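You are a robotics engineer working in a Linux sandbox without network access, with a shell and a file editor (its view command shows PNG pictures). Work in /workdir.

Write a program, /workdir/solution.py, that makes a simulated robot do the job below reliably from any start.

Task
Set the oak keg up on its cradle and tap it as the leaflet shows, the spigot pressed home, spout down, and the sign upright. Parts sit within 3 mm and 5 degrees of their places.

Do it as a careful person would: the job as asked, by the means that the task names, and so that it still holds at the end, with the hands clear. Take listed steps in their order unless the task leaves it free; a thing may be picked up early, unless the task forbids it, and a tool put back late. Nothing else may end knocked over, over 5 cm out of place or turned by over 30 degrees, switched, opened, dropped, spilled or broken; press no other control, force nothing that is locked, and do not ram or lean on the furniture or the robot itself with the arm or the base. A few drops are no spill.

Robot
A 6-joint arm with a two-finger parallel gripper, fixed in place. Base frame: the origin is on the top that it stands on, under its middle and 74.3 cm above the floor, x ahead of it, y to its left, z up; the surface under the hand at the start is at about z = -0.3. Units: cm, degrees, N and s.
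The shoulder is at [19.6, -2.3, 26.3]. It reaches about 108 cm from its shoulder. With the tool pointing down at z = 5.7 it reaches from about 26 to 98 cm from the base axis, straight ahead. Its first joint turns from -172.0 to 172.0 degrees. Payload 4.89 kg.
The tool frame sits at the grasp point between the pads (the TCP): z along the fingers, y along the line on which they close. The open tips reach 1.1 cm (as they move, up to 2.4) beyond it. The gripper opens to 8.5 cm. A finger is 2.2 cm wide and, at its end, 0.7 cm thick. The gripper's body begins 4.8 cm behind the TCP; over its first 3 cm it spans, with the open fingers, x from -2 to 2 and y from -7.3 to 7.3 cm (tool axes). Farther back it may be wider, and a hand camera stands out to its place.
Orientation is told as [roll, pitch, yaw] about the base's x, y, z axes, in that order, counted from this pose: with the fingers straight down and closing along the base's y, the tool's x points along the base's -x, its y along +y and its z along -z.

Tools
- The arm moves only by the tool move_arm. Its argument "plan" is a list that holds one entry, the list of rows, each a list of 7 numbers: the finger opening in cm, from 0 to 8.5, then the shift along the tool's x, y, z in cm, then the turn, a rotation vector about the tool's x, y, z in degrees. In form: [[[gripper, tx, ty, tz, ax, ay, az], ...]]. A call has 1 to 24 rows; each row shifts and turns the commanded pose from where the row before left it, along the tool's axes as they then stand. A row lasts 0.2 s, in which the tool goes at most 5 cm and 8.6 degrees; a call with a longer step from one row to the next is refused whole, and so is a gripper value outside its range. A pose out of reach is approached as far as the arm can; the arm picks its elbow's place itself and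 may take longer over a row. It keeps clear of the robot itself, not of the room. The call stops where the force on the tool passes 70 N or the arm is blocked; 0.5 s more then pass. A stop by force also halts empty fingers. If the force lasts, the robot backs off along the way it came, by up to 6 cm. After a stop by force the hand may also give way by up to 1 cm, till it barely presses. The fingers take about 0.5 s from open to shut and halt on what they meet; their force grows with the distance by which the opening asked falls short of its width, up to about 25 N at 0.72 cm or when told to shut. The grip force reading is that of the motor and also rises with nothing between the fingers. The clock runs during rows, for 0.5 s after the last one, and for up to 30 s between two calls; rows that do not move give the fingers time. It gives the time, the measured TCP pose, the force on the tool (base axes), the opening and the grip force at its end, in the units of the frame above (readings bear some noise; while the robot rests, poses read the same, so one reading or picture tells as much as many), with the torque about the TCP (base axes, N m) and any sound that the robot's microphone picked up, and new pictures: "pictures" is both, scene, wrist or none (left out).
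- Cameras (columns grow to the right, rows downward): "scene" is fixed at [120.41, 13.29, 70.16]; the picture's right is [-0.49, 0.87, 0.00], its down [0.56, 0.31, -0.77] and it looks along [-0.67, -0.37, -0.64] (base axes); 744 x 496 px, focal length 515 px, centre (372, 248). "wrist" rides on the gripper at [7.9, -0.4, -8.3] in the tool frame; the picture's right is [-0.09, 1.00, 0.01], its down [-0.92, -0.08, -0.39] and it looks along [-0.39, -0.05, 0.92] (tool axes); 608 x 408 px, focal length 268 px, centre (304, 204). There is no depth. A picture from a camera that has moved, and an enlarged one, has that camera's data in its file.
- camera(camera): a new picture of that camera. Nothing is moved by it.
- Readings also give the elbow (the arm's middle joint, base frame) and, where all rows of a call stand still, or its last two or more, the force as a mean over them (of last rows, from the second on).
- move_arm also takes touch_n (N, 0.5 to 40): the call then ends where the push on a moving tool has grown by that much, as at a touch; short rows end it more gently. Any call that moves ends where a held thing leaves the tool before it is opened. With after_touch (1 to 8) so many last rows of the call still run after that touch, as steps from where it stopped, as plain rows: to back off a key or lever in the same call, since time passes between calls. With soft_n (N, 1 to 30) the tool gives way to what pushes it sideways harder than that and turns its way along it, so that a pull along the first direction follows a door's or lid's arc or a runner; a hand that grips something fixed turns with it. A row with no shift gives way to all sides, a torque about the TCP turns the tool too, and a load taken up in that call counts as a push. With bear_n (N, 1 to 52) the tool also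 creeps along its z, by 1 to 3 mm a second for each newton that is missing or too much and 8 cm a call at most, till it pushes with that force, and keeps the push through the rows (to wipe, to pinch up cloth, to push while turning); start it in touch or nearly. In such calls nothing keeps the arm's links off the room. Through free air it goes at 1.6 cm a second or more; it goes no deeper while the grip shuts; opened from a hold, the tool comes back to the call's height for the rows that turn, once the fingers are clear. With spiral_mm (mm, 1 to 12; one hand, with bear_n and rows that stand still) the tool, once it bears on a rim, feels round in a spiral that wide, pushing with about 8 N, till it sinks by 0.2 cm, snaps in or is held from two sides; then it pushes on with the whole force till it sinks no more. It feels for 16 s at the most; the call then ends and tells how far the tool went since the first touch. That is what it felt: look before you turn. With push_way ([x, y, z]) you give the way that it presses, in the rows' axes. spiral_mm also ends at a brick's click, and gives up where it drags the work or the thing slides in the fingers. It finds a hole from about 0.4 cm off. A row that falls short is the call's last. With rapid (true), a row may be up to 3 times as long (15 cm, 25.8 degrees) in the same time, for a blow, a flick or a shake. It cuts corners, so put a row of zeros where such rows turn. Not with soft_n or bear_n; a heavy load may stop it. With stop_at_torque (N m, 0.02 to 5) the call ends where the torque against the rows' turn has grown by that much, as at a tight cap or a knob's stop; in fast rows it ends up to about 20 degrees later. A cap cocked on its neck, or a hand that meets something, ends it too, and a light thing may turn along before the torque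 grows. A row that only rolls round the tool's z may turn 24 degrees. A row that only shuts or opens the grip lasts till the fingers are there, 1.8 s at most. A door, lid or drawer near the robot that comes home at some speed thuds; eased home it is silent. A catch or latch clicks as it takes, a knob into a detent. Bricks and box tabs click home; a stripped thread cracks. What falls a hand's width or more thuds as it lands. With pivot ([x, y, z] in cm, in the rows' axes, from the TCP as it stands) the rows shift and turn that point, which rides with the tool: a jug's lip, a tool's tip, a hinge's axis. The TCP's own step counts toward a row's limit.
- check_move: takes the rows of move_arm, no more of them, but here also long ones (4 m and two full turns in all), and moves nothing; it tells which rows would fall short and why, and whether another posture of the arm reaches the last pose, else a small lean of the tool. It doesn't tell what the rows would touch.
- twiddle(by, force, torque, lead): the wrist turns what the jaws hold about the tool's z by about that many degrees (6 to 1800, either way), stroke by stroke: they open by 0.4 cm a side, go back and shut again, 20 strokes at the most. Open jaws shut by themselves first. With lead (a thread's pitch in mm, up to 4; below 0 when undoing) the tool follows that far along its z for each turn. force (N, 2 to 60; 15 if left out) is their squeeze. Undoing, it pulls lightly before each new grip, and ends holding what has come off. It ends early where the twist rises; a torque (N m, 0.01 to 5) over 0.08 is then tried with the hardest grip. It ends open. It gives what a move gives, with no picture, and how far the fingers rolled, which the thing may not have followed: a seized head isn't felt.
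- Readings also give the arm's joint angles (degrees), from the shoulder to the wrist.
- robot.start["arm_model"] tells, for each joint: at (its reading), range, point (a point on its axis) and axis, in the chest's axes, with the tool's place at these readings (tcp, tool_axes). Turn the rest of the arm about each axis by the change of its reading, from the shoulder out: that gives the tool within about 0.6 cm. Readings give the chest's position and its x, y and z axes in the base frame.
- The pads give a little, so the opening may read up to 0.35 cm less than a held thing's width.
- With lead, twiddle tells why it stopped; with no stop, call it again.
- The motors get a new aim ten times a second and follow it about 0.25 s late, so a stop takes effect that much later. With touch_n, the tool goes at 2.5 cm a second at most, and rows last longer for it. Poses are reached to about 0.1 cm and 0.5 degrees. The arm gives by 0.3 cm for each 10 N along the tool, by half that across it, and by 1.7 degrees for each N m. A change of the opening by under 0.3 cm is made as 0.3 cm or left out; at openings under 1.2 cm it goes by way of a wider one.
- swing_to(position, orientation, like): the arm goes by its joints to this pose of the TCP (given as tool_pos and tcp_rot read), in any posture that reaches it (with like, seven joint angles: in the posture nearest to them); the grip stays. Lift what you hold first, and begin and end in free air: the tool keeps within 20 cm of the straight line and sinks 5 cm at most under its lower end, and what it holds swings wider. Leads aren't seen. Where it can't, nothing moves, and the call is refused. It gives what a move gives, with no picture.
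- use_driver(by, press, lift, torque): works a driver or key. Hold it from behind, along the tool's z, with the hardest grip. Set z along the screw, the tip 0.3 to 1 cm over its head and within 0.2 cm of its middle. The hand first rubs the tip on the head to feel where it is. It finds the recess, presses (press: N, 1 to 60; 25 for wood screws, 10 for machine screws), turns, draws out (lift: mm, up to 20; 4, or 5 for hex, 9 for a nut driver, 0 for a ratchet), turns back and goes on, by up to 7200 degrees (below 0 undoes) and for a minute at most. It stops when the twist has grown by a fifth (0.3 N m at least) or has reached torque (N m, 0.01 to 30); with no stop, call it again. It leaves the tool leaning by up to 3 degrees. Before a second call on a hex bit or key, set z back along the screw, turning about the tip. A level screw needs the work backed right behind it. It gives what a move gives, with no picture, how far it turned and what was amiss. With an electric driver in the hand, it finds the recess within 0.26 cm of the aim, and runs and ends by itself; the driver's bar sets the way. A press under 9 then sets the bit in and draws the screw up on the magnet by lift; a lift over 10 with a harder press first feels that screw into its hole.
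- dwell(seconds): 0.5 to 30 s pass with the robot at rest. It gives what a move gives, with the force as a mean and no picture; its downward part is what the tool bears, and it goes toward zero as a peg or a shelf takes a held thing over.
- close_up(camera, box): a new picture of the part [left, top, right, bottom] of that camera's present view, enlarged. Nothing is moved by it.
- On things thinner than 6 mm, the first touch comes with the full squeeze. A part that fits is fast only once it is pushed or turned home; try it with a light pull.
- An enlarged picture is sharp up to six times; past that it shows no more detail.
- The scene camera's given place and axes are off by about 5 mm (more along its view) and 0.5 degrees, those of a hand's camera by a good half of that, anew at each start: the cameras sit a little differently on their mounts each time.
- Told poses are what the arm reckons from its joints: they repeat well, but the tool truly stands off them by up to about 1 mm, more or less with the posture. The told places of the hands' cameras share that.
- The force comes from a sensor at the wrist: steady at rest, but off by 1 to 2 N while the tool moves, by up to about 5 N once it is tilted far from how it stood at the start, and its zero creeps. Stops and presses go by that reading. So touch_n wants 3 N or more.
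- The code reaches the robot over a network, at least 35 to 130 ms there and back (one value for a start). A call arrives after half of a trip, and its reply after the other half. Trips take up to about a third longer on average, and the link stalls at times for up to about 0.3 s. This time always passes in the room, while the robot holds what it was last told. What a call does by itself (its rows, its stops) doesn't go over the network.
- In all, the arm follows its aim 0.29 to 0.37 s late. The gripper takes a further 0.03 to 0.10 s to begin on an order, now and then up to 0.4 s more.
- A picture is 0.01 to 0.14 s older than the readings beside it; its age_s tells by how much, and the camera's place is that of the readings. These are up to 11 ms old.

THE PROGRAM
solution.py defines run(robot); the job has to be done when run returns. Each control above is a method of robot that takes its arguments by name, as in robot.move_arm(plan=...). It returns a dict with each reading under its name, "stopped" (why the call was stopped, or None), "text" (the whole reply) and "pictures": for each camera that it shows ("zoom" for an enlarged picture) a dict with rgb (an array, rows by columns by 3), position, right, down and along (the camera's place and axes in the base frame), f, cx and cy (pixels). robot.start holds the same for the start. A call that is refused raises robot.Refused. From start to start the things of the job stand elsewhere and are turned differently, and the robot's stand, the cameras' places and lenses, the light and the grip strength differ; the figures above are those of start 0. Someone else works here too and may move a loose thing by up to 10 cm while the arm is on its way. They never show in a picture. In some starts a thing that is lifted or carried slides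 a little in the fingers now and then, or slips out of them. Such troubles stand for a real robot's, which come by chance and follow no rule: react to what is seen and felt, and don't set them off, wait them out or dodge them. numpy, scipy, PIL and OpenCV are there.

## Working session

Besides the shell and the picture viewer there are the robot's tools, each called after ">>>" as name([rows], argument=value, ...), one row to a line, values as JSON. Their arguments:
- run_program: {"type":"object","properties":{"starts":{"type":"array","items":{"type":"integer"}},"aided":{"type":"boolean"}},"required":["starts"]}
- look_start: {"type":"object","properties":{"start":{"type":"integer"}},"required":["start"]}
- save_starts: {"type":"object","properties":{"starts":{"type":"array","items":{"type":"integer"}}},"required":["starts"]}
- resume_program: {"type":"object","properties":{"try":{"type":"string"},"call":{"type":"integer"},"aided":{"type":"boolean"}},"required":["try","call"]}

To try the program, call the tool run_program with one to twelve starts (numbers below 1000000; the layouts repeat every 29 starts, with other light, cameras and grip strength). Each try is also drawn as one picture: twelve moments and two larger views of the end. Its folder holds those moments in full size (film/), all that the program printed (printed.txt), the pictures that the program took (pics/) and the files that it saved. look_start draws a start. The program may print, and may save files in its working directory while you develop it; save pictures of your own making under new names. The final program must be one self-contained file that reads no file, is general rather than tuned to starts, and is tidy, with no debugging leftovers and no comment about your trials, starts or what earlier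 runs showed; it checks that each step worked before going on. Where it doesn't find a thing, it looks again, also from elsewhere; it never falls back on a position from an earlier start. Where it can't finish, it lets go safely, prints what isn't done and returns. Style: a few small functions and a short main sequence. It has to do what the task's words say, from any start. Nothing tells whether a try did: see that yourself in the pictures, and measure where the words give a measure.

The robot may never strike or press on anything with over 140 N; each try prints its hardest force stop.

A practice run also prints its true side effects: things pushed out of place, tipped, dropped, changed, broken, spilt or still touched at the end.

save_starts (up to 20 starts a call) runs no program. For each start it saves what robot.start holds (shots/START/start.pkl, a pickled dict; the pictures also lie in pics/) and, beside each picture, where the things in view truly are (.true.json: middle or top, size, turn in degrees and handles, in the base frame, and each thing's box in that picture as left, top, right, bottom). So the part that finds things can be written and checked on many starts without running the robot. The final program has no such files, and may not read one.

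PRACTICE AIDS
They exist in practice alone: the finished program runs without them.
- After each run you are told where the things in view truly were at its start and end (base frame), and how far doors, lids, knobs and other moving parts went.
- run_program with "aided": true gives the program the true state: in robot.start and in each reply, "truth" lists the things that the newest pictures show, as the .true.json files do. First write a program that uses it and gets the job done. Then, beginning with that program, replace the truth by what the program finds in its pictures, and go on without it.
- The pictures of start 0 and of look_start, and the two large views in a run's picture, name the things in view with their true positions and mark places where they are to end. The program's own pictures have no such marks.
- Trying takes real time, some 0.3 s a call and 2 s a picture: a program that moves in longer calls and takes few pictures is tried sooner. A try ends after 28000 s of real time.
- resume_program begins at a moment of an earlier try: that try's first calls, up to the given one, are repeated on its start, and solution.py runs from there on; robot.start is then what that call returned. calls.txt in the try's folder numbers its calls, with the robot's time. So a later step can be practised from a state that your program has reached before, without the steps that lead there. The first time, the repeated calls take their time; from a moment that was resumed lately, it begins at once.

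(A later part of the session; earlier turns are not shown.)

```bash
cd /workdir && cat dev/st.py dev/pics.py dev/crop.py dev/ed.py dev/xp_head.py dev/to_spigot.py
```

```text
# helpers: load a state dump with the current sol classes
import pickle, sys, glob, numpy as np
sys.path.insert(0,'/workdir/dev')
import sol
from sol import *
from replay import *
np.set_printoptions(precision=2,suppress=True,linewidth=200)
class U(pickle.Unpickler):
    def find_class(s,m,n):
        if hasattr(sol,n) and not m.startswith(('numpy','builtins')): return getattr(sol,n)
        return super().find_class(m,n)
def state(pat):
    f=sorted(glob.glob('/workdir/runs/'+pat))[-1]; return U(open(f,'rb')).load()
def terms(joints,opening,obstacles,most=9):
    tool=tool_at(joints); points=apply(tool,hand_shape(round(opening,1)).skin); upper_arm,forearm,wrist=link_points(joints)
    apart=lambda a,b: norm(a[:,None]-b,axis=2).min()
    d=dict(lee=leeway(joints).min(),hand=obstacles.gap(points,most),arm=obstacles.gap(np.r_[forearm,wrist],most+5)-5,mount=MOUNTING.gap(upper_arm,most+6)-6,tr=TRUNK.gap(points,most),trw=TRUNK.gap(wrist,most+5)-5,uh=apart(upper_arm,points[::20])-8,uw=apart(upper_arm,wrist)-10,fh=apart(forearm,points[::20])-4.5)
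    return {k:round(float(v),2) for k,v in d.items() if v<2.5}
def views_of(b,calls,n0,n1,base=0):
    V=[]
    for n in range(base+1,n1+1):
        nm,kw,r=calls[n-base-1]
        if nm=='move_arm': b.arm.reading=r
        if n>=n0 and r['pictures'] and kw.get('camera')=='wrist': V.append(b.arm.view(list(decode(r)['pictures'].values())[0]))
    return V
# pics.py run base n1 n2 ... : tile the pictures of these calls
import sys,glob; from replay import *; import util
run=sorted(glob.glob(f'/workdir/runs/{sys.argv[1]}*'))[-1].split('/')[-1]; st,calls=load(run); base=int(sys.argv[2]); ims=[]
for n in sys.argv[3:]:
    n=int(n)
    while not calls[n-base-1][2]['pictures']: n-=1
    im=list(decode(calls[n-base-1][2])['pictures'].values())[0]['rgb'].copy(); cv2.putText(im,str(n),(5,20),0,.7,(255,255,0),2); ims.append(cv2.resize(im,(486,326),interpolation=cv2.INTER_AREA))
util.tile(ims,3,'/workdir/tmp/a.png')
# crop.py run x y z half n0 n1 [base]: crops round a point from all pictures in a range of calls
from st import *
import util
run=sorted(glob.glob(f'/workdir/runs/{sys.argv[1]}*'))[-1].split('/')[-1]; st,calls=load(run); P=np.array(list(map(float,sys.argv[2:5]))); half=float(sys.argv[5]); base=int(sys.argv[8]) if len(sys.argv)>8 else 0; ims=[]
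for n in range(int(sys.argv[6]),int(sys.argv[7])+1):
    for p in decode(calls[n-base-1][2])['pictures'].values():
        v=View(p,shift(0.4),Shape()); u=v.project(P)
        if v.covers(u):
            h=half*v.focal/norm(v.pose[:3,3]-P); im=cv2.resize(cv2.getRectSubPix(p['rgb'],(int(2*h),)*2,tuple(u)),(200,200),interpolation=cv2.INTER_CUBIC); cv2.putText(im,str(n),(3,15),0,.5,(255,255,0),1); ims.append(im)
util.tile(ims[::len(ims)//18+1],6,'/workdir/tmp/b.png')
def sub(f,a,b,n=1):
    f='/workdir/src/'+f if not f.startswith(('/','dev')) else f
    s=open(f).read(); assert a in s,(f,a); open(f,'w').write(s.replace(a,b) if n==0 else s.replace(a,b,n))
def between(f,a,b,new):
    f='/workdir/src/'+f; s=open(f).read(); i=s.index(a); j=s.index(b,i+1) if b else len(s); open(f,'w').write(s[:i]+new+s[j:])

def xp(robot, word='handle'):
    np.set_printoptions(precision=2, suppress=True)
    arm = Arm.__new__(Arm); arm.robot, arm.reading = robot, robot.start; arm.aim, arm.opening, arm.heard = arm.tool, 0, ''
    t0 = arm.tool
    def show(tag):
        T = arm.reading.get('truth') or []
        T = T if isinstance(T, list) else sum([v['things'] if isinstance(v, dict) else v for v in T.values()], [])
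        print(tag, offset(t0, arm.tool).round(1), 'F', (arm.force @ t0[:3, :3]).round(), 'T', np.array(arm.reading['torque']) @ t0[:3, :3], arm.width, round(arm.reading['finger_force']), (arm.reading['stopped'] or '')[18:40], *[(t['centre'], t['yaw'], t['tilt']) for t in T if word in t['name']][:1])
    return arm, show
# replay a survey up to the first search for a thing; save bench and views
from st import *
import sol
run,name=sys.argv[1:3]
class Stop(Exception): pass
_find=sol.find
def find(bench,thing,relief,rests):
    if thing.name==name:
        bench.arm.robot=None
        for v in relief.views: v.__dict__.pop('gradient',None)
        for t in bench.things: t.views=[]
        pickle.dump((bench,relief.views),open(f'/workdir/tmp/{run}_{name}.pkl','wb')); raise Stop
    return _find(bench,thing,relief,rests)
sol.find=find; sol.print=lambda *a:None
try: sol.survey(Bench(Fake(run)))
except Stop: print('ok')
```

```bash
cd /workdir && ./L 022_start3 | awk -F'[][]' '$2>=370 && $2<=470' | cut -c1-130
```

```text
[371] register [0.02 0.02 0.01 0. 0. -0.] 0.69
[376] register [0.01 -0.02 0.04 0. 0. -0.02] 0.63
[376] seen keg [-0.04 0.1 -0.16 0.37 -0.22 0.11] 0.84
[376] inspected keg [-0.04 0.04 -0.16 0.25 -0.08 0.06]
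[376] ==== spigot [27.68 27.78 3.43]
[379] neighbour peg 0.72
[380] before spigot [0.03 -0. -0. -0.06 -0.01 0.16] 0.93 lean 3 cost 15 5
[382] grip 2.26 2.24 [0.13 0.66 1.28] None
[385] hold [-0.01 -0.01 0.06 -0.12 -0.03 -0.04] 0.86 0.87
[389] hold [0.03 -0. 0.04 0.08 0.02 0.1] 0.81 0.87
[389] base [0.06 0.05 0.16 0. -0. -0.] 0.71
[390] over [0.05 -2.46 0.02 -0.03 0.12 0.05] [-0.4 0.8 0.2]
[392] hold [0. 0. -0.05 -0.11 -0.07 -0.04] 0.82 0.88
[392] base [0.05 0.05 0.14 -0. 0. 0.] 0.57
[394] over [0.02 -2.09 -0.06 -0.14 0.06 0.02] [-0.1 0.8 0.1]
[396] step [0.04 -1.85 -0.07] [0.3 -0.3 0.2] 
[397] step [0.05 -1.7 0.02] [0.3 -0.2 0.1] 
[398] step [0.04 -1.45 0.02] [-0. -0.2 0.1] 
[399] step [0.05 -1.3 0.01] [0.1 -0.5 0.3] 
[400] step [0.01 -1.09 0.01] [0.1 -0.4 0.1] 
[401] step [0.02 -0.95 0.] [0.1 -0. 0.1] 
[402] step [0.03 -0.66 -0.01] [0.2 -0. 0.3] 
[403] step [0.02 -0.55 -0.01] [-0.1 -0.1 0.3] 
[404] step [0.05 -0.3 -0.01] [-0. -0.2 0.2] 
[405] step [0.07 -0.15 -0.03] [-0.2 -3.1 0.7] 
[406] step [0.02 0.02 -0.] [-0.1 -3.5 0.6] 
[407] step [0.06 0.22 -0.03] [-0. -3.3 0.1] 
[408] SOUND heard: snap
[408] step [0.05 0.41 -0.04] [-0.5 -4.5 0.5] 
[408] pull -0.5602322687360097
[409] pull -0.19831215939699876
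[417] register [0.01 -0.01 0.01 0. 0. -0.01] 0.77
[422] register [0.02 0.01 -0. 0. 0. -0.09] 0.83
[422] also keg [0. 0.02 0.1 -0.07 0.14 -0.06] 0.83
[422] seen spigot [-0.1 0.02 -0.06 0.13 -0.17 0.21] 0.91
[422] inspected spigot [-0.02 -0.1 -0.03 0.06 -0.26 0.19]
[422] ==== handle [36.41 37.12 35.59]
[426] before handle [0.01 0.01 0.02 0.06 0.01 -0.19] 0.91 lean 30 cost 38 12
[428] grip 3.15 3.18 [1.45 0.43 4.23] None
[431] hold [0.01 0.14 0.31 4.79 0.01 -0.34] 0.81 0.89
[436] hold [0.01 -0.02 0.56 0.48 0.06 0.04] 0.78 0.88
[436] base [0.08 -0.04 0.04 0.01 0.01 -0.01] 0.7
[437] over [0.03 -0.01 2.45 0.3 0.12 -0.09] [-1.6 0.4 3.8]
[439] hold [0. 0.04 0.04 0.08 0.05 0.13] 0.7 0.86
[439] base [0.07 -0.03 0.01 0. -0. -0.07] 0.71
[442] over [0.01 0.04 2.02 0.08 0.15 0.19] [-4.2 1.4 5.]
[444] step [0.02 0.08 1.82] [-0.8 1.2 0.5] 
[445] step [-0.01 0.09 1.66] [-0.3 0.7 0.7] 
[446] step [0.04 0.08 1.41] [-0.1 -0. 0.4] 
[447] step [-0. 0.08 1.29] [-0.3 0.6 1.3] JAM
[448] step [0.02 0.06 1.26] [-0.8 -0.6 0.3] 
[449] step [-0.02 0.14 1.01] [-0.2 0.8 0.8] 
[450] step [-0.09 0.16 0.86] [-0.5 1.1 0.5] 
[451] step [-0.06 0.17 0.56] [-0.7 1.9 0.2] 
[452] step [-0.02 0.14 0.4] [-0.5 1.9 0.2] 
[453] step [-0.09 0.17 0.2] [-0.3 1.3 -0.3] 
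[454] step [-0.05 0.15 -0.01] [-0.5 1.8 -0.6] 
[455] step [-0.12 0.2 -0.22] [-0.1 1.2 -1.1] 
[456] step [-0.03 0.21 -0.41] [-1. 2. 0.3] 
[458] SOUND heard: thud
[465] register [-0. 0. -0. 0. 0. 0.01] 0.54
```

```bash
cd /workdir && ./L 022_start5 | awk -F'[][]' '$2>=300 && $2<=380' | cut -c1-130; ./P dev/calls.py 022_start5 306 320 keg;  ./P dev/calls.py 022_start5 350 365 keg
```

```text
[303] register [0.01 -0.01 0. 0. 0. -0.06] 0.75
[303] seen dish [-0.05 -0.02 -0.07 -0.29 -0.04 0.04] 0.92
[303] inspected dish [-0.07 -0.1 -0.04 -0.06 0.08 0.]
[303] ==== keg [25.34 38.79 179.99]
[308] before keg [0.02 0.02 0.07 0.02 0.09 -0.01] 0.94 lean 30 cost 34 0
[310] grip 3.69 3.85 [0.64 -1.01 0.88] None
[313] hold [0.01 0.04 0.01 0.27 0.24 -0.11] 0.86 0.9
[316] STOP stopped in row 17: the held thing left the tool; the commanded pose is now the measured one
[316] SOUND heard: thud
[316] the keg has slipped out
[323] seen keg [-0.04 0.13 -0.08 -0.35 -1.38 -1.83] 0.01
[343] register [-0.01 0. 0. 0. 0. 0.02] 0.72
[347] register [0.04 -0.03 0.05 0. 0. 0.02] 0.58
[347] found keg [0.12 0.12 0.01 0.] 0.9 [76.32 -8.07 4.36] 115.7
[347] found keg [0.12 0.12 0.01 0.] 0.9 [76.32 -8.08 4.36] 115.7
[350] tap hole 0.47058823529411764
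[350] ==== keg [20.83 35.19 136.68]
[355] neighbour bung 0.81
[356] before keg [-0.08 0.11 -0.04 0.16 -0.04 0.33] 0.86 lean 66 cost 55 15
[358] grip 3.84 3.85 [1.75 -2.78 1.15] None
[361] hold [0.08 0.02 -0. 0.33 2.84 2.57] 0.21 0.17
[361] the keg does not sit in the hand as it should
[363] STOP stopped in row 24: the held thing left the tool; the commanded pose is now the measured one
[363] SOUND heard: thud
[363] the keg has slipped out
[365] SOUND heard: thud
[367] register [0.01 -0.01 -0. 0. 0. -0.] 0.7
[371] register [0.02 -0.01 0.03 0. 0. 0.01] 0.56
[371] seen keg [0.28 -0.29 -0.14 -0.33 2.15 -2.68] 0.05
306 move_arm 3 {} [-23.  67.  35. 132.  86.  -9.] [102.24, -24.56, 18.77] F [0.4, -1.1, 1.9] w 5.93  
309 move_arm 10 {'touch_n': 5} [-23.  76.  22. 129.  86.  -9.] [104.72, -25.28, 14.6] F [1.2, -1.2, 1.0] w 5.93  
310 move_arm 1 {} [-23.  76.  23. 129.  86.  -9.] [104.72, -25.29, 14.59] F [1.0, -1.1, 0.7] w 3.69  
     310 small oak keg [105.2, -25.5, 7.0] yaw -178.0 tilt 91
311 move_arm 5 {} [-23.  75.  21. 126.  86.  -9.] [104.67, -25.31, 17.75] F [-0.3, -0.4, -5.0] w 3.69  
     311 small oak keg [105.1, -25.5, 10.1] yaw -178.0 tilt 91
315 move_arm 24 {} [-13.  -8.  69.  90. 120. -88.] [51.94, -9.58, 74.55] F [1.0, -2.0, -4.2] w 3.72  
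     315 small oak keg [53.9, -12.6, 67.4] yaw -98.0 tilt 105
316 move_arm 24 {} [ -5.  28.  92.  57. 152. -93.] [53.96, -12.01, 29.95] F [0.9, -3.0, 0.2] w 0.0 stopped in row 17: the held thing left the tool; the command thud
     316 small oak keg [65.6, -8.3, 8.3] yaw -60.0 tilt 20
     317 small oak keg [74.9, -10.9, 6.6] yaw -102.0 tilt 90
318 move_arm 24 {} [-48.   0. 117. 112.  73. -79.] [49.51, -18.06, 26.7] F [-1.0, 0.3, 0.6] w 0.0  
     318 small oak keg [76.2, -7.9, 4.4] yaw -90.0 tilt 90
319 move_arm 2 {} [-48.   0. 117. 112.  73. -79.] [49.51, -18.06, 26.7] F [-1.1, 0.6, 0.5] w 0.0  
352 move_arm 24 {} [-14.  16.  55.  91. 103. -12.] [72.03, -8.3, 61.29] F [0.5, -1.3, 0.8] w 5.85  
353 move_arm 24 {} [ -1.  24.  75. 113. 136. -83.] [75.74, -5.56, 44.8] F [1.2, -1.7, 0.4] w 5.85  
354 move_arm 14 {} [  6.  59.  79. 124. 155. -74.] [76.34, -1.02, 6.89] F [2.1, -2.4, 0.5] w 5.85  
357 move_arm 10 {'touch_n': 5} [  6.  64.  78. 128. 155. -74.] [76.24, -0.98, 1.95] F [1.7, -2.2, 1.1] w 5.85  
358 move_arm 1 {} [  6.  64.  78. 128. 155. -75.] [76.23, -0.97, 1.95] F [1.6, -3.0, 1.2] w 3.84  
     358 small oak keg [76.2, -8.0, 4.4] yaw -90.0 tilt 90
359 move_arm 5 {} [  6.  60.  79. 126. 155. -75.] [76.22, -0.97, 5.11] F [2.0, -1.5, -1.3] w 3.84  
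     359 small oak keg [76.2, -8.6, 5.4] yaw -89.0 tilt 90
363 move_arm 24 {} [ -7.   6.  72. 138. 122. -86.] [71.12, -6.95, 75.65] F [1.6, -2.3, 1.0] w 0.0 stopped in row 24: the held thing left the tool; the command thud
     363 small oak keg [75.9, -9.8, 16.1] yaw 87.0 tilt 122
     364 small oak keg [58.9, -2.1, 8.5] yaw 84.0 tilt 42
365 move_arm 22 {} [-30.  27.  82. 100.  75. -91.] [70.14, -14.3, 26.67] F [-1.4, 0.2, 1.2] w 0.0  thud
     365 small oak keg [88.3, 90.7, -67.8] yaw 149.0 tilt 89
```

```bash
cd /workdir && ./P dev/calls.py 022_start3 424 459 handle | cut -c1-170; cd dev && ../P pics.py 022_start3 0 426 430 431 435 436 439
```

```text
424 move_arm 23 {} [-16.   5. 146. 122.  84.  11.] [29.15, 10.05, 8.35] F [1.6, 1.0, 4.0] w 5.25  
427 move_arm 10 {'touch_n': 5} [-15.  13. 151. 136.  83.  12.] [26.98, 11.29, 3.99] F [1.6, 0.4, 4.4] w 5.25  
428 move_arm 1 {} [-15.  13. 151. 136.  83.  12.] [26.97, 11.29, 3.99] F [1.7, 0.6, 4.0] w 3.15  
     428 spigot handle [26.3, 11.7, 1.6] yaw 61.0 tilt 1
429 move_arm 5 {} [-15.   5. 150. 126.  83.  12.] [26.96, 11.27, 7.18] F [1.7, 0.4, 3.4] w 3.15  
     429 spigot handle [26.3, 11.7, 4.8] yaw 61.0 tilt 1
433 move_arm 24 {} [ 46.  -4. 131. 124. 109. -67.] [27.89, 30.72, 21.61] F [0.0, -0.4, -0.9] w 3.15  
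     433 spigot handle [28.2, 30.5, 19.2] yaw -156.0 tilt 12
434 move_arm 20 {} [  80.   18.  133.  163.  123. -111.] [14.09, 45.39, 14.44] F [-1.2, 0.5, 1.1] w 3.15  
     434 spigot handle [15.1, 45.5, 12.2] yaw -83.0 tilt 5
437 move_arm 4 {'touch_n': 4} [  80.   21.  133.  166.  123. -111.] [14.07, 45.35, 12.59] F [-1.6, 0.4, 3.8] w 3.15  
     437 spigot handle [15.1, 45.5, 10.3] yaw -83.0 tilt 5
440 move_arm 1 {'touch_n': 4} [  80.   22.  134.  168.  124. -111.] [14.05, 45.32, 12.15] F [-3.4, -0.7, 4.6] w 3.15  
     440 spigot handle [15.1, 45.4, 9.9] yaw -83.0 tilt 6
441 move_arm 1 {} [  80.   22.  134.  168.  124. -111.] [14.04, 45.31, 12.1] F [-4.5, 0.7, 5.3] w 3.15  
     441 spigot handle [15.1, 45.4, 9.8] yaw -83.0 tilt 6
442 move_arm 1 {} [  80.   22.  133.  167.  124. -111.] [14.06, 45.34, 12.1] F [-4.2, 1.4, 5.0] w 3.15  
     442 spigot handle [15.1, 45.5, 9.8] yaw -83.0 tilt 5
443 move_arm 6 {} [  80.   22.  133.  167.  124. -111.] [14.09, 45.32, 12.06] F [-3.5, 0.8, 4.8] w 3.15  
     443 spigot handle [15.1, 45.4, 9.8] yaw -83.0 tilt 5
444 move_arm 7 {} [  80.   23.  133.  167.  124. -111.] [14.03, 45.35, 11.9] F [-4.2, 0.2, 5.2] w 3.15  
     444 spigot handle [15.0, 45.5, 9.6] yaw -83.0 tilt 5
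445 move_arm 7 {} [  80.   23.  134.  168.  124. -111.] [14.01, 45.32, 11.74] F [-4.1, 0.4, 5.3] w 3.15  
     445 spigot handle [15.0, 45.4, 9.5] yaw -83.0 tilt 5
446 move_arm 7 {} [  80.   23.  134.  168.  124. -111.] [14.02, 45.36, 11.49] F [-3.2, 0.8, 5.2] w 3.15  
     446 spigot handle [15.1, 45.5, 9.2] yaw -83.0 tilt 5
447 move_arm 7 {} [  80.   24.  134.  168.  124. -111.] [14.03, 45.32, 11.37] F [-4.0, 0.5, 6.2] w 3.15  
     447 spigot handle [15.0, 45.4, 9.1] yaw -83.0 tilt 5
448 move_arm 9 {} [  80.   24.  134.  168.  124. -111.] [14.04, 45.35, 11.33] F [-3.1, 0.6, 5.2] w 3.15  
     448 spigot handle [15.0, 45.5, 9.1] yaw -83.0 tilt 5
449 move_arm 7 {} [  80.   24.  134.  169.  124. -111.] [13.97, 45.3, 11.09] F [-4.1, 0.4, 5.4] w 3.15  
     449 spigot handle [15.0, 45.4, 8.8] yaw -83.0 tilt 5
450 move_arm 7 {} [  80.   24.  134.  169.  124. -111.] [13.96, 45.23, 10.94] F [-4.2, 0.2, 5.4] w 3.15  
     450 spigot handle [15.0, 45.4, 8.7] yaw -83.0 tilt 5
451 move_arm 7 {} [  80.   25.  134.  170.  124. -111.] [13.95, 45.26, 10.64] F [-5.1, 0.1, 5.0] w 3.15  
     451 spigot handle [15.0, 45.4, 8.4] yaw -83.0 tilt 5
452 move_arm 7 {} [  80.   25.  134.  170.  124. -111.] [13.98, 45.3, 10.48] F [-4.8, 0.2, 5.0] w 3.15  
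     452 spigot handle [15.0, 45.4, 8.2] yaw -83.0 tilt 5
453 move_arm 7 {} [  80.   25.  134.  170.  124. -111.] [13.96, 45.23, 10.28] F [-4.8, 0.2, 4.6] w 3.15  
     453 spigot handle [15.0, 45.4, 8.0] yaw -83.0 tilt 5
454 move_arm 7 {} [  80.   26.  134.  171.  124. -111.] [13.98, 45.27, 10.07] F [-5.0, 0.3, 4.2] w 3.15  
     454 spigot handle [15.0, 45.4, 7.8] yaw -83.0 tilt 5
455 move_arm 7 {} [  80.   26.  134.  171.  124. -111.] [13.94, 45.2, 9.86] F [-4.7, 0.3, 3.7] w 3.15  
     455 spigot handle [15.0, 45.3, 7.6] yaw -83.0 tilt 5
456 move_arm 7 {} [  80.   26.  134.  171.  124. -111.] [13.91, 45.28, 9.67] F [-5.7, -0.2, 5.3] w 3.15  
     456 spigot handle [14.9, 45.4, 7.4] yaw -83.0 tilt 5
457 move_arm 2 {} [  80.   26.  134.  171.  124. -110.] [13.87, 45.28, 9.65] F [-3.0, 0.2, 4.1] w 3.15  
458 move_arm 1 {} [  80.   26.  134.  171.  124. -110.] [13.87, 45.28, 9.64] F [-1.3, 0.6, 1.1] w 5.14  thud
     458 spigot handle [10.6, 43.1, 1.3] yaw -96.0 tilt 110
459 move_arm 4 {} [  84.   19.  133.  160.  124. -106.] [11.05, 44.88, 13.73] F [-1.3, 0.6, 0.4] w 5.14  
     459 spigot handle [10.6, 43.1, 1.1] yaw -96.0 tilt 117
```

View /workdir/tmp/a.png

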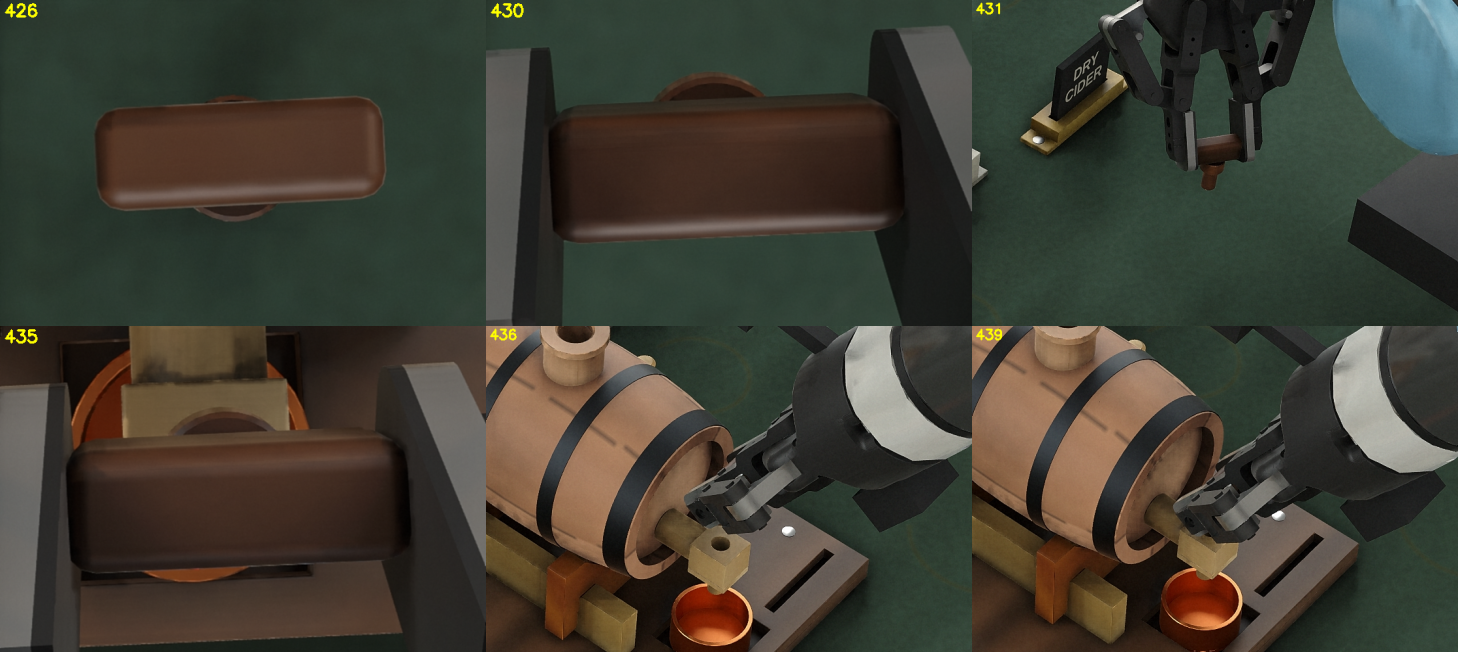

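```bash
cd /workdir && Q=1 ./P dev/calls.py 022_start3 422 470 "spigot" "oak keg" | grep -v handle | cut -c1-170; ./L 022_start3 | awk -F'[][]' '$2>=465 && $2<=960' | grep -v "register\|step" | cut -c1-130 | head -90
```

```text
     437 small oak keg [25.5, 46.6, 11.0] yaw -84.0 tilt 91
     437 wooden spigot [17.2, 45.7, 6.6] yaw -84.0 tilt 91
     440 small oak keg [25.3, 46.6, 11.2] yaw -84.0 tilt 95
     440 wooden spigot [17.3, 45.7, 6.3] yaw -84.0 tilt 95
     442 small oak keg [25.3, 46.6, 11.2] yaw -83.0 tilt 95
     442 wooden spigot [17.3, 45.7, 6.2] yaw -83.0 tilt 95
     443 small oak keg [25.2, 46.6, 11.2] yaw -83.0 tilt 95
     443 wooden spigot [17.3, 45.7, 6.2] yaw -83.0 tilt 96
     444 small oak keg [25.1, 46.6, 11.3] yaw -84.0 tilt 97
     444 wooden spigot [17.3, 45.7, 6.1] yaw -84.0 tilt 97
     445 small oak keg [24.9, 46.6, 11.4] yaw -83.0 tilt 99
     445 wooden spigot [17.3, 45.7, 6.0] yaw -83.0 tilt 99
     446 small oak keg [24.8, 46.6, 11.6] yaw -84.0 tilt 101
     446 wooden spigot [17.4, 45.7, 5.8] yaw -84.0 tilt 101
     447 small oak keg [24.6, 46.6, 11.7] yaw -83.0 tilt 103
     447 wooden spigot [17.4, 45.7, 5.7] yaw -83.0 tilt 103
     448 small oak keg [24.6, 46.5, 11.7] yaw -84.0 tilt 103
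     448 wooden spigot [17.4, 45.7, 5.7] yaw -84.0 tilt 103
     449 small oak keg [24.3, 46.5, 11.9] yaw -83.0 tilt 106
     449 wooden spigot [17.4, 45.7, 5.5] yaw -83.0 tilt 106
     450 small oak keg [24.1, 46.5, 12.0] yaw -83.0 tilt 107
     450 wooden spigot [17.4, 45.7, 5.5] yaw -83.0 tilt 108
     451 small oak keg [23.7, 46.5, 12.2] yaw -83.0 tilt 111
     451 wooden spigot [17.4, 45.7, 5.3] yaw -83.0 tilt 111
     452 small oak keg [23.5, 46.5, 12.3] yaw -83.0 tilt 113
     452 wooden spigot [17.4, 45.7, 5.2] yaw -83.0 tilt 113
     453 small oak keg [23.2, 46.5, 12.4] yaw -83.0 tilt 115
     453 wooden spigot [17.4, 45.7, 5.0] yaw -83.0 tilt 115
     454 small oak keg [22.9, 46.4, 12.5] yaw -83.0 tilt 117
     454 wooden spigot [17.5, 45.7, 4.9] yaw -83.0 tilt 118
     455 small oak keg [22.6, 46.4, 12.6] yaw -82.0 tilt 120
     455 wooden spigot [17.5, 45.7, 4.8] yaw -82.0 tilt 120
     456 small oak keg [22.3, 46.4, 12.7] yaw -83.0 tilt 122
     456 wooden spigot [17.5, 45.7, 4.7] yaw -83.0 tilt 122
     457 wooden spigot [17.5, 45.7, 4.6] yaw -83.0 tilt 122
     458 small oak keg [24.1, 46.5, 11.1] yaw -83.0 tilt 86
     458 wooden spigot [15.5, 45.4, 7.5] yaw -83.0 tilt 86
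[471] also keg [0.07 -0.39 -0.04 -1.84 -0.6 -0.02] 0.41
[471] also spigot [-0.1 0.02 -0.07 1.52 -1.12 0.53] 0.22
[471] seen handle [0.89 -0.11 -0.04 0.24 -11.44 7.59] 0.32
[471] inspected handle [-0.09 0.27 -0.41 -0.02 0.31 0.]
[481] seen keg [0.04 -1.51 0.08 -4.49 -0.12 0.36] 0.86
[481] seen spigot [0. 0. 0. -0. -0. -0.] 0.0
[497] found spigot [0.04 0.02 0.02 0.02] 0.0 [39.7 29.4 1.33] 90.1
[497] seen spigot [0. 0. 0. -0. -0. -0.] 0.0
[546] found spigot [0.03 0.03 0.03 0.03] 0.25 [37.94 10.62 2.52] 24.0
[555] found spigot [0.03 0.03 0.03 0.03] 0.22 [13.35 39.38 2.1] 164.8
[555] seen spigot [0. 0. 0. -0. -0. -0.] 0.0
[563] seen handle [-0.45 0.29 0.29 6.58 7. -1.49] 0.24
[587] found handle [0.07 0.07 0.06 0.04] 0.37 [13.88 40.49 2.18] 2.4
[587] found handle [0.07 0.07 0.06 0.04] 0.33 [14.01 39.2 2.34] 0.9
[587] found handle [0.07 0.07 0.06 0.04] 0.38 [13.88 40.76 2.61] 3.1
[603] found handle [0.07 0.07 0.06 0.04] 0.26 [13.49 37.29 3.43] 18.8
[611] found handle [0.07 0.07 0.06 0.04] 0.2 [10.22 52.85 1.94] 5.2
[619] seen handle [0.27 -0.04 -0.25 -4.63 -1.76 -0.83] 0.23
[661] found handle [0.18 0.12 0.09 0.05] 0.0 [13.66 40.18 -0.45] 11.6
[668] found handle [0.18 0.12 0.09 0.05] 0.05 [37.07 29.79 1.72] 15.9
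[674] found handle [0.18 0.12 0.09 0.05] 0.06 [11.07 38.85 2.3] 22.6
[682] seen handle [1.84 -0.67 0.92 0.31 -1.91 -2.23] 0.7
[682] ==== keg [1.36 1.91 4.31]
[687] before keg [0.01 -0.05 0.02 -0.01 -0.02 -0.04] 0.89 lean 4 cost 15 0
[689] grip 3.74 3.74 [-1.24 1.13 1.38] None
[692] hold [0.01 -0.03 0.07 -0.15 0.16 -0.12] 0.9 0.86
[696] hold [-0.02 0.03 -0.02 0.02 -0.12 -0.01] 0.89 0.86
[696] base [0. 0.02 0.02 0. -0.01 -0.02] 0.59
[697] over [-0. 0.07 2.1 0.06 0.18 0.21] [-0.4 0.3 -4.]
[699] hold [0.03 -0.03 -0. -0.11 -0.04 -0.04] 0.9 0.85
[699] base [0. 0.01 0.03 0. -0.01 -0.03] 0.57
[700] over [0.04 0.03 1.68 -0.15 0.04 0.17] [-0.6 0.3 -3.9]
[701] down [-0.03 0.04 -0.04 -0.15 0.04 0.17] [0. 0.6 -4.]
[711] seen keg [-0.01 0.03 -0.12 0.09 0.15 0.17] 0.84
[711] inspected keg [-0.04 0.08 -0.13 -0.06 0.18 0.31]
[711] ==== spigot False
[719] seen spigot [0.15 -0.01 -0. 0.11 0.17 0.22] 0.85
[723] before handle [-0.31 0.06 0.02 0.71 9.96 -2.11] 0.21 lean 1 cost 20 7
[723] the handle is not where it was
[731] seen handle [0.75 -1.3 0.31 -24.2 -12.03 -0.86] 0.31
[755] found handle [0.1 0.05 0.04 0.04] 0.35 [11.97 45.01 2.26] 1.5
[763] found handle [0.1 0.05 0.04 0.04] 0.37 [13.86 39.51 1.86] 11.2
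[769] found handle [0.1 0.05 0.04 0.04] 0.38 [36.7 31.21 1.3] 19.3
[778] seen handle [1.16 -0.31 -0.09 -0.74 -13.53 -1.62] 0.16
[835] found handle [0.08 0.08 0.07 0.05] 0.33 [37.22 29.65 1.57] 22.9
[843] found handle [0.08 0.08 0.07 0.05] 0.3 [35.95 40.06 2.29] 18.2
[852] found handle [0.08 0.08 0.07 0.05] 0.27 [13.89 40.07 1.01] 18.5
[852] found handle [0.08 0.08 0.07 0.05] 0.42 [14.02 39.48 1.54] 5.5
[860] seen handle [-0.35 -2.92 -0.09 -0.99 -0.01 -0.47] 0.64
[860] ==== handle False
[868] seen handle [-0.03 -0.29 -0.33 -6.2 -0.4 5.43] 0.41
[890] found handle [0.08 0.05 0.04 0.04] 0.7 [37.73 31.27 -0.27] 3.0
[913] found handle [0.08 0.05 0.04 0.04] 0.37 [10.3 51.25 0.72] 4.8
[918] before peg [-0.02 0. -0. -0.02 0.3 0.03] 0.84 lean 0 cost 15 0
[920] grip 1.33 1.31 [-0.49 0.05 1.49] None
[923] hold [0.04 -0.04 0.03 -0.6 -0.19 -0.] 0.76 0.8
[928] hold [0.02 -0.01 -0.06 0.1 0.02 0.] 0.77 0.82
[928] base [0. 0. 0. 0. 0. -0.] 0.0
[929] over [-0.04 0.06 0.78 0.28 0. -0.] [-1. 0. 1.2]
[931] hold [0.02 0.05 0.01 0.04 -0.05 -0.] 0.75 0.82
[931] base [0. 0. 0. 0. 0. -0.] 0.0
[935] over [-0.04 0.09 0.24 0.02 0.35 0.] [-0.8 0.1 1.]
[936] down [-0.04 0.07 -0.03 0.02 0.35 0.] [-0.7 0.6 1.8]
[945] seen peg [-0.1 0.02 0.01 0.14 -0.59 0.] 0.94
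[945] inspected peg [-0.14 0.09 -0.03 0.15 -0.24 0.]
[945] real 1068 s, robot 844 s, cpu 189
```

```bash
cd /workdir && cat dev/slides.py dev/replay.py dev/util.py | head -120; ls runs/022_start3 | head -40
```

```text
# slides.py run: true pose of held things in the tool frame, when it changes
from st import *
for run in sys.argv[1:]:
  st,calls=load(sorted(glob.glob(f'/workdir/runs/{run}*'))[-1].split('/')[-1]); last=None; a=Arm.__new__(Arm)
  for n,(nm,kw,r) in enumerate(calls,1):
    if nm!='move_arm': continue
    a.reading=r
    if kw['plan'][0][0][0]>0 or r['width']<0.2: last=None; continue
    T=[t for t in r.get('truth') or [] if 'leaf' not in t['name']]
    if last is None:
        t=min(T,key=lambda t:norm(np.array(t['centre'])-a.tool[:3,3])-(7 if 'keg' in t['name'] else 0),default=None)
    else: t=min([t for t in T if t['name']==last[0]],key=lambda t:norm(np.array(t['centre'])-a.tool[:3,3]),default=None)
    if t is None: continue
    c=apply(inv(a.tool),t['centre'])
    if last is not None and norm(c-last[1])>0.2: print(run,n,t['name'],'slid',c-last[1],'tilt',t['tilt'],'tool',round(180-tilt(a.tool)),'t',round(r['time_s']-last[2],1))
    if last is None or norm(c-last[1])>0.2: last=(t['name'],c,r['time_s'] if last is None else last[2])
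import pickle, cv2, sys, numpy as np
sys.path.insert(0,'/workdir/dev')
def load(run):
    f=open(f'/workdir/runs/{run}/rec.pkl','rb'); st=pickle.load(f); calls=[]
    while True:
        try: calls.append(pickle.load(f))
        except Exception: break
    return st,calls
def decode(q):
    r=dict(q); r['pictures']={k:dict(p,rgb=cv2.imdecode(p['rgb'],1)) for k,p in q['pictures'].items()}; return r
class End(Exception): pass
class Fake:
    class Refused(Exception): pass
    def __init__(s,run): s.start,s.calls=load(run); s.n=0
    def __getattr__(s,name):
        def call(**kw):
            if s.n>=len(s.calls): raise End()
            nm,k,q=s.calls[s.n]; s.n+=1
            if nm!=name: raise End(f'call {s.n}: {name} instead of {nm}')
            return decode(q)
        return call
import numpy as np, cv2, pickle, json
from scipy.spatial.transform import Rotation as Rot
np.set_printoptions(precision=3,suppress=True,linewidth=200)
def pose(R=np.eye(3),p=(0,0,0)):
    T=np.eye(4);T[:3,:3]=R;T[:3,3]=p;return T
def rv(v): return Rot.from_rotvec(v,degrees=True).as_matrix()
def campose(p): return pose(np.array([p['right'],p['down'],p['along']]).T,p['position'])
def proj(p,P,C=None):
    C=campose(p) if C is None else C
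    q=(np.asarray(P,float)-C[:3,3])@C[:3,:3]
    return q[...,:2]/q[...,2:]*p['f']+[p['cx'],p['cy']]
def ortho(p,F,xr,yr,res,C=None,grid=10):
    xs=np.arange(xr[0],xr[1],res);ys=np.arange(yr[1],yr[0],-res)
    X,Y=np.meshgrid(xs,ys);P=F[:3,3]+X[...,None]*F[:3,0]+Y[...,None]*F[:3,1]
    u=(proj(p,P,C)-.5).astype(np.float32)
    im=cv2.remap(p['rgb'],u[...,0],u[...,1],cv2.INTER_LINEAR)
    if grid:
        o=im.copy()
        for x in np.arange(np.ceil(xr[0]/grid)*grid,xr[1],grid):
            c=int(round((x-xr[0])/res));cv2.line(o,(c,0),(c,9999),(255,255,0),1);cv2.putText(im,'%g'%x,(c+1,10),0,.35,(255,255,255));cv2.putText(o,'%g'%x,(c+1,10),0,.35,(255,255,255))
        for y in np.arange(np.ceil(yr[0]/grid)*grid,yr[1],grid):
            c=int(round((yr[1]-y)/res));cv2.line(o,(0,c),(9999,c),(255,255,0),1);cv2.putText(im,'%g'%y,(1,c-1),0,.35,(255,255,255));cv2.putText(o,'%g'%y,(1,c-1),0,.35,(255,255,255))
        im=cv2.addWeighted(im,.75,o,.25,0)
    return im
def tile(ims,cols,out):
    h=max(i.shape[0] for i in ims);w=max(i.shape[1] for i in ims);rows=-(-len(ims)//cols)
    M=np.zeros((h*rows,w*cols,3),np.uint8)
    for k,i in enumerate(ims):
        if i.ndim==2:i=np.dstack([i]*3)
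        M[k//cols*h:k//cols*h+i.shape[0],k%cols*w:k%cols*w+i.shape[1]]=i
    cv2.imwrite(out,M[...,::-1])
def start(s): return pickle.load(open(f'/workdir/shots/{s}/start.pkl','rb'))
def truth(s):
    T=json.load(open(f'/workdir/shots/{s}/pics/000_scene.true.json'))['things']
    for t in json.load(open(f'/workdir/shots/{s}/pics/000_wrist.true.json'))['things']:
        if not any(t['centre']==u['centre'] for u in T):T.append(t)
    return T
def tri(obs):
    A=np.zeros((3,3));b=np.zeros(3)
    for p,u in obs:
        C=campose(p);d=C[:3,:3]@[(u[0]-p['cx'])/p['f'],(u[1]-p['cy'])/p['f'],1];d/=np.linalg.norm(d)
        M=np.eye(3)-np.outer(d,d);A+=M;b+=M@C[:3,3]
    return np.linalg.solve(A,b)
calls.txt
film
film.png
log.txt
pics
printed.txt
rec.pkl
solution.py
state_164_rail.pkl
state_192_rail.pkl
state_220_saddle.pkl
state_252_saddle.pkl
state_282_dish.pkl
state_318_dish.pkl
state_346_keg.pkl
state_376_spigot.pkl
state_422_handle.pkl
state_682_keg.pkl
state_711_spigot.pkl
state_860_handle.pkl
state_945_handle.pkl
```

```bash
cd /workdir && for r in 020_start0 021_start1 021_start2 022_start3 022_start4 022_start5 022_start6 022_start8 022_start9; do echo $r; ./L $r | grep "====\| hold " | awk '/====/{n=$3} / hold /{gsub(/[][]/,""); m=0; for(i=3;i<=5;i++) if ($i>0.13||$i<-0.13) m=1; for(i=6;i<=8;i++) if ($i>2||$i<-2) m=1; if(m) print "  ",n,$0}'; done
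```

```text
020_start0
   rail 241 hold 0.03 -0.04 -0.31 -0.41 0.03 0.02 0.86 0.84
   saddle 302 hold -0.22 -0. 0.05 0.1 0.08 0.02 0.75 0.58
   saddle 310 hold 0.05 0.03 -0.12 0.07 4.46 -0.17 0.8 0.67
   saddle 336 hold 0.3 0. -0.22 -0.26 -4.79 0.04 0.76 0.74
   handle 516 hold 0.02 0.04 -0.4 0.28 -0.56 -0.04 0.78 0.81
   sign 684 hold -0.14 -0. 0.01 -0.17 1.02 -0.41 0.83 0.77
021_start1
   rail 311 hold 0.81 0.04 -0.02 -0.15 0.11 -1.27 0.83 0.85
   rail 342 hold 0. 0.05 0.15 0.05 -0.11 -0.01 0.83 0.79
   saddle 428 hold 0.11 -0.02 0.21 0.55 -1.36 -0.8 0.88 0.83
   dish 526 hold 0.02 0.01 0.17 -0.18 0.79 0. 0.68 0.78
   dish 531 hold 0.03 0.06 -0.2 0.23 0.22 -0. 0.88 0.82
   spigot 627 hold -0.02 -0.08 -0.04 -2.94 0.15 0.14 0.87 0.88
   handle 674 hold 0. 0.01 -0.51 -0.29 0.22 0.05 0.82 0.87
021_start2
   rail 172 hold -0.03 0.14 -0.45 2.15 0.26 0.17 0.85 0.83
   handle 425 hold 0.02 0.14 -0.29 0.05 -0.15 -0.01 0.72 0.84
   handle 428 hold 0.02 -0.17 0.19 -1.57 -0.3 -0.31 0.71 0.76
   sign 580 hold -0.16 0.02 0.16 0.88 1.36 -0.31 0.77 0.79
022_start3
   rail 173 hold -0.06 -0.03 0.15 0.22 1.32 0.4 0.79 0.77
   rail 177 hold 0.03 -0.01 -0.26 -0.54 -1.19 -0.25 0.8 0.76
   handle 431 hold 0.01 0.14 0.31 4.79 0.01 -0.34 0.81 0.89
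   handle 436 hold 0.01 -0.02 0.56 0.48 0.06 0.04 0.78 0.88
022_start4
   rail 337 hold -0.01 -0.01 -0.2 -0.13 0.17 -0.29 0.79 0.78
   rail 370 hold -0.2 -0.06 0.01 -0.65 5.04 -0.02 0.81 0.77
   rail 373 hold -0.56 0. 0.45 0.51 13.88 0.13 0.83 0.81
   rail 378 hold 0.2 0.05 0.1 0.1 -7.71 -0.09 0.83 0.78
   rail 381 hold -0.04 -0. -0.07 0.02 2.19 0.13 0.82 0.79
   rail 388 hold -0.1 -0. 0.06 -0.04 2.4 -0.06 0.82 0.82
   rail 401 hold -0.18 0. -0.43 0.14 5.35 0.13 0.85 0.81
   rail 439 hold -0.3 -0.02 0.18 -0.2 8.24 -0.22 0.85 0.87
   rail 449 hold -0.17 0.05 0.03 0.04 4.42 0.06 0.82 0.78
   rail 462 hold -0.25 -0.03 0.27 0.09 6.51 0.12 0.86 0.83
   rail 499 hold -0.25 0.02 0.11 0.03 6.27 -0.1 0.82 0.8
   rail 509 hold -0.24 0.02 0.25 -0.07 5.4 -0.27 0.78 0.75
   rail 522 hold -0.2 -0.03 0.15 0.2 6.09 0.12 0.85 0.84
   rail 552 hold -0.14 -0.02 0.12 -0.3 1.07 0.06 0.84 0.8
   rail 559 hold -0.2 -0.03 0.09 -0.16 7.15 0.04 0.81 0.75
   rail 569 hold -0.23 -0.01 0.2 0. 6.41 0.02 0.82 0.78
   rail 582 hold -0.24 0. 0.23 0.16 5.24 -0.07 0.84 0.81
   rail 619 hold -0.24 -0.02 0.16 -0.54 6.1 0.14 0.84 0.84
   rail 629 hold -0.28 -0.02 0.16 -0.23 7.13 0.12 0.83 0.79
   rail 642 hold -0.18 0.04 0.16 0.3 5.66 0.24 0.86 0.82
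   rail 679 hold -0.21 -0.01 0.12 0.02 5.97 -0.11 0.81 0.8
   rail 689 hold -0.27 -0.03 0.36 -0.26 5.88 -0.07 0.81 0.81
   rail 702 hold -0.24 0.01 0.12 0.08 6.25 -0.08 0.87 0.87
   rail 724 hold 0.13 -0.06 -0.99 -0.26 2.2 -0.76 0.68 0.51
   rail 729 hold -0.07 0.08 -1.08 0.15 -0.72 0.42 0.82 0.77
   rail 732 hold -0.22 0.01 -0.05 -0.08 3.37 0.04 0.81 0.77
   rail 739 hold 0.18 -0.08 0.02 -1.26 -2.33 3.65 0.81 0.76
   rail 742 hold -0.45 0.06 0.04 0.54 6.04 -0.1 0.83 0.78
   rail 752 hold -0.13 -0.02 -0.05 -0.07 2.36 0.07 0.82 0.77
   rail 807 hold -0.1 -0.01 -0.01 -0.44 2.1 -0.03 0.78 0.72
   rail 814 hold -0.21 -0.03 0.16 -0.67 5.76 0. 0.84 0.84
   rail 824 hold -0.19 -0.03 0.1 -0.43 5.22 0.07 0.85 0.85
022_start5
   keg 361 hold 0.08 0.02 -0. 0.33 2.84 2.57 0.21 0.17
022_start6
022_start8
022_start9
   saddle 265 hold 0.08 -0.02 -0.39 -0.16 -1.54 -0.04 0.83 0.82
```

```bash
cd /workdir && ./P dev/slides.py 020_start0 021_start1 021_start2 022_start3 022_start9 022_start8 | cut -c1-120
```

```text
020_start0 239 cradle rail slid [-0.03  0.07  0.28] tilt 1 tool 1 t 7.2
020_start0 334 cradle saddle slid [-0.37  0.02  0.32] tilt 5 tool 30 t 1.7
020_start0 514 spigot handle slid [ 0.05 -0.01  0.28] tilt 1 tool 10 t 12.2
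020_start0 579 wooden bung slid [-0.07 -0.   -0.31] tilt 0 tool 0 t 42.6
020_start0 643 vent peg slid [-0.    0.02 -0.24] tilt 0 tool 1 t 50.2
021_start1 309 cradle rail slid [0.42 0.02 0.65] tilt 90 tool 30 t 11.7
021_start1 486 copper drip dish slid [-4.57 -7.89  7.9 ] tilt 180 tool 5 t 6.1
021_start1 625 wooden spigot slid [-0.02 -0.08  0.21] tilt 87 tool 0 t 9.0
021_start1 671 spigot handle slid [0.03 0.06 0.41] tilt 1 tool 1 t 7.9
021_start1 734 wooden bung slid [-0.02 -0.08 -0.28] tilt 4 tool 9 t 37.3
021_start1 823 vent peg slid [-0.13  0.07 -0.15] tilt 2 tool 9 t 56.5
021_start2 170 cradle rail slid [ 0.01 -0.    0.46] tilt 2 tool 2 t 8.7
021_start2 485 wooden bung slid [-0.05  0.02 -0.24] tilt 0 tool 1 t 40.0
021_start2 539 vent peg slid [ 0.05  0.08 -0.22] tilt 0 tool 0 t 45.4
021_start2 584 chalk sign slid [ 0.05  0.04 -0.2 ] tilt 1 tool 10 t 31.9
022_start9 263 cradle saddle slid [0.03 0.09 0.4 ] tilt 2 tool 1 t 5.7
022_start9 567 wooden bung slid [-0.02  0.01 -0.2 ] tilt 1 tool 0 t 39.4
022_start9 618 vent peg slid [ 0.08 -0.01 -0.28] tilt 2 tool 1 t 49.2
022_start8 265 cradle saddle slid [ 0.08 -0.07 -0.38] tilt 0 tool 9 t 29.3
022_start8 374 wooden spigot slid [-0.18 -0.13 -0.02] tilt 58 tool 83 t 17.2
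022_start8 395 wooden spigot slid [ 0.17  0.09 -0.06] tilt 90 tool 0 t 59.6
022_start8 482 wooden bung slid [ 0.16 -0.12  0.05] tilt 1 tool 0 t 31.6
```

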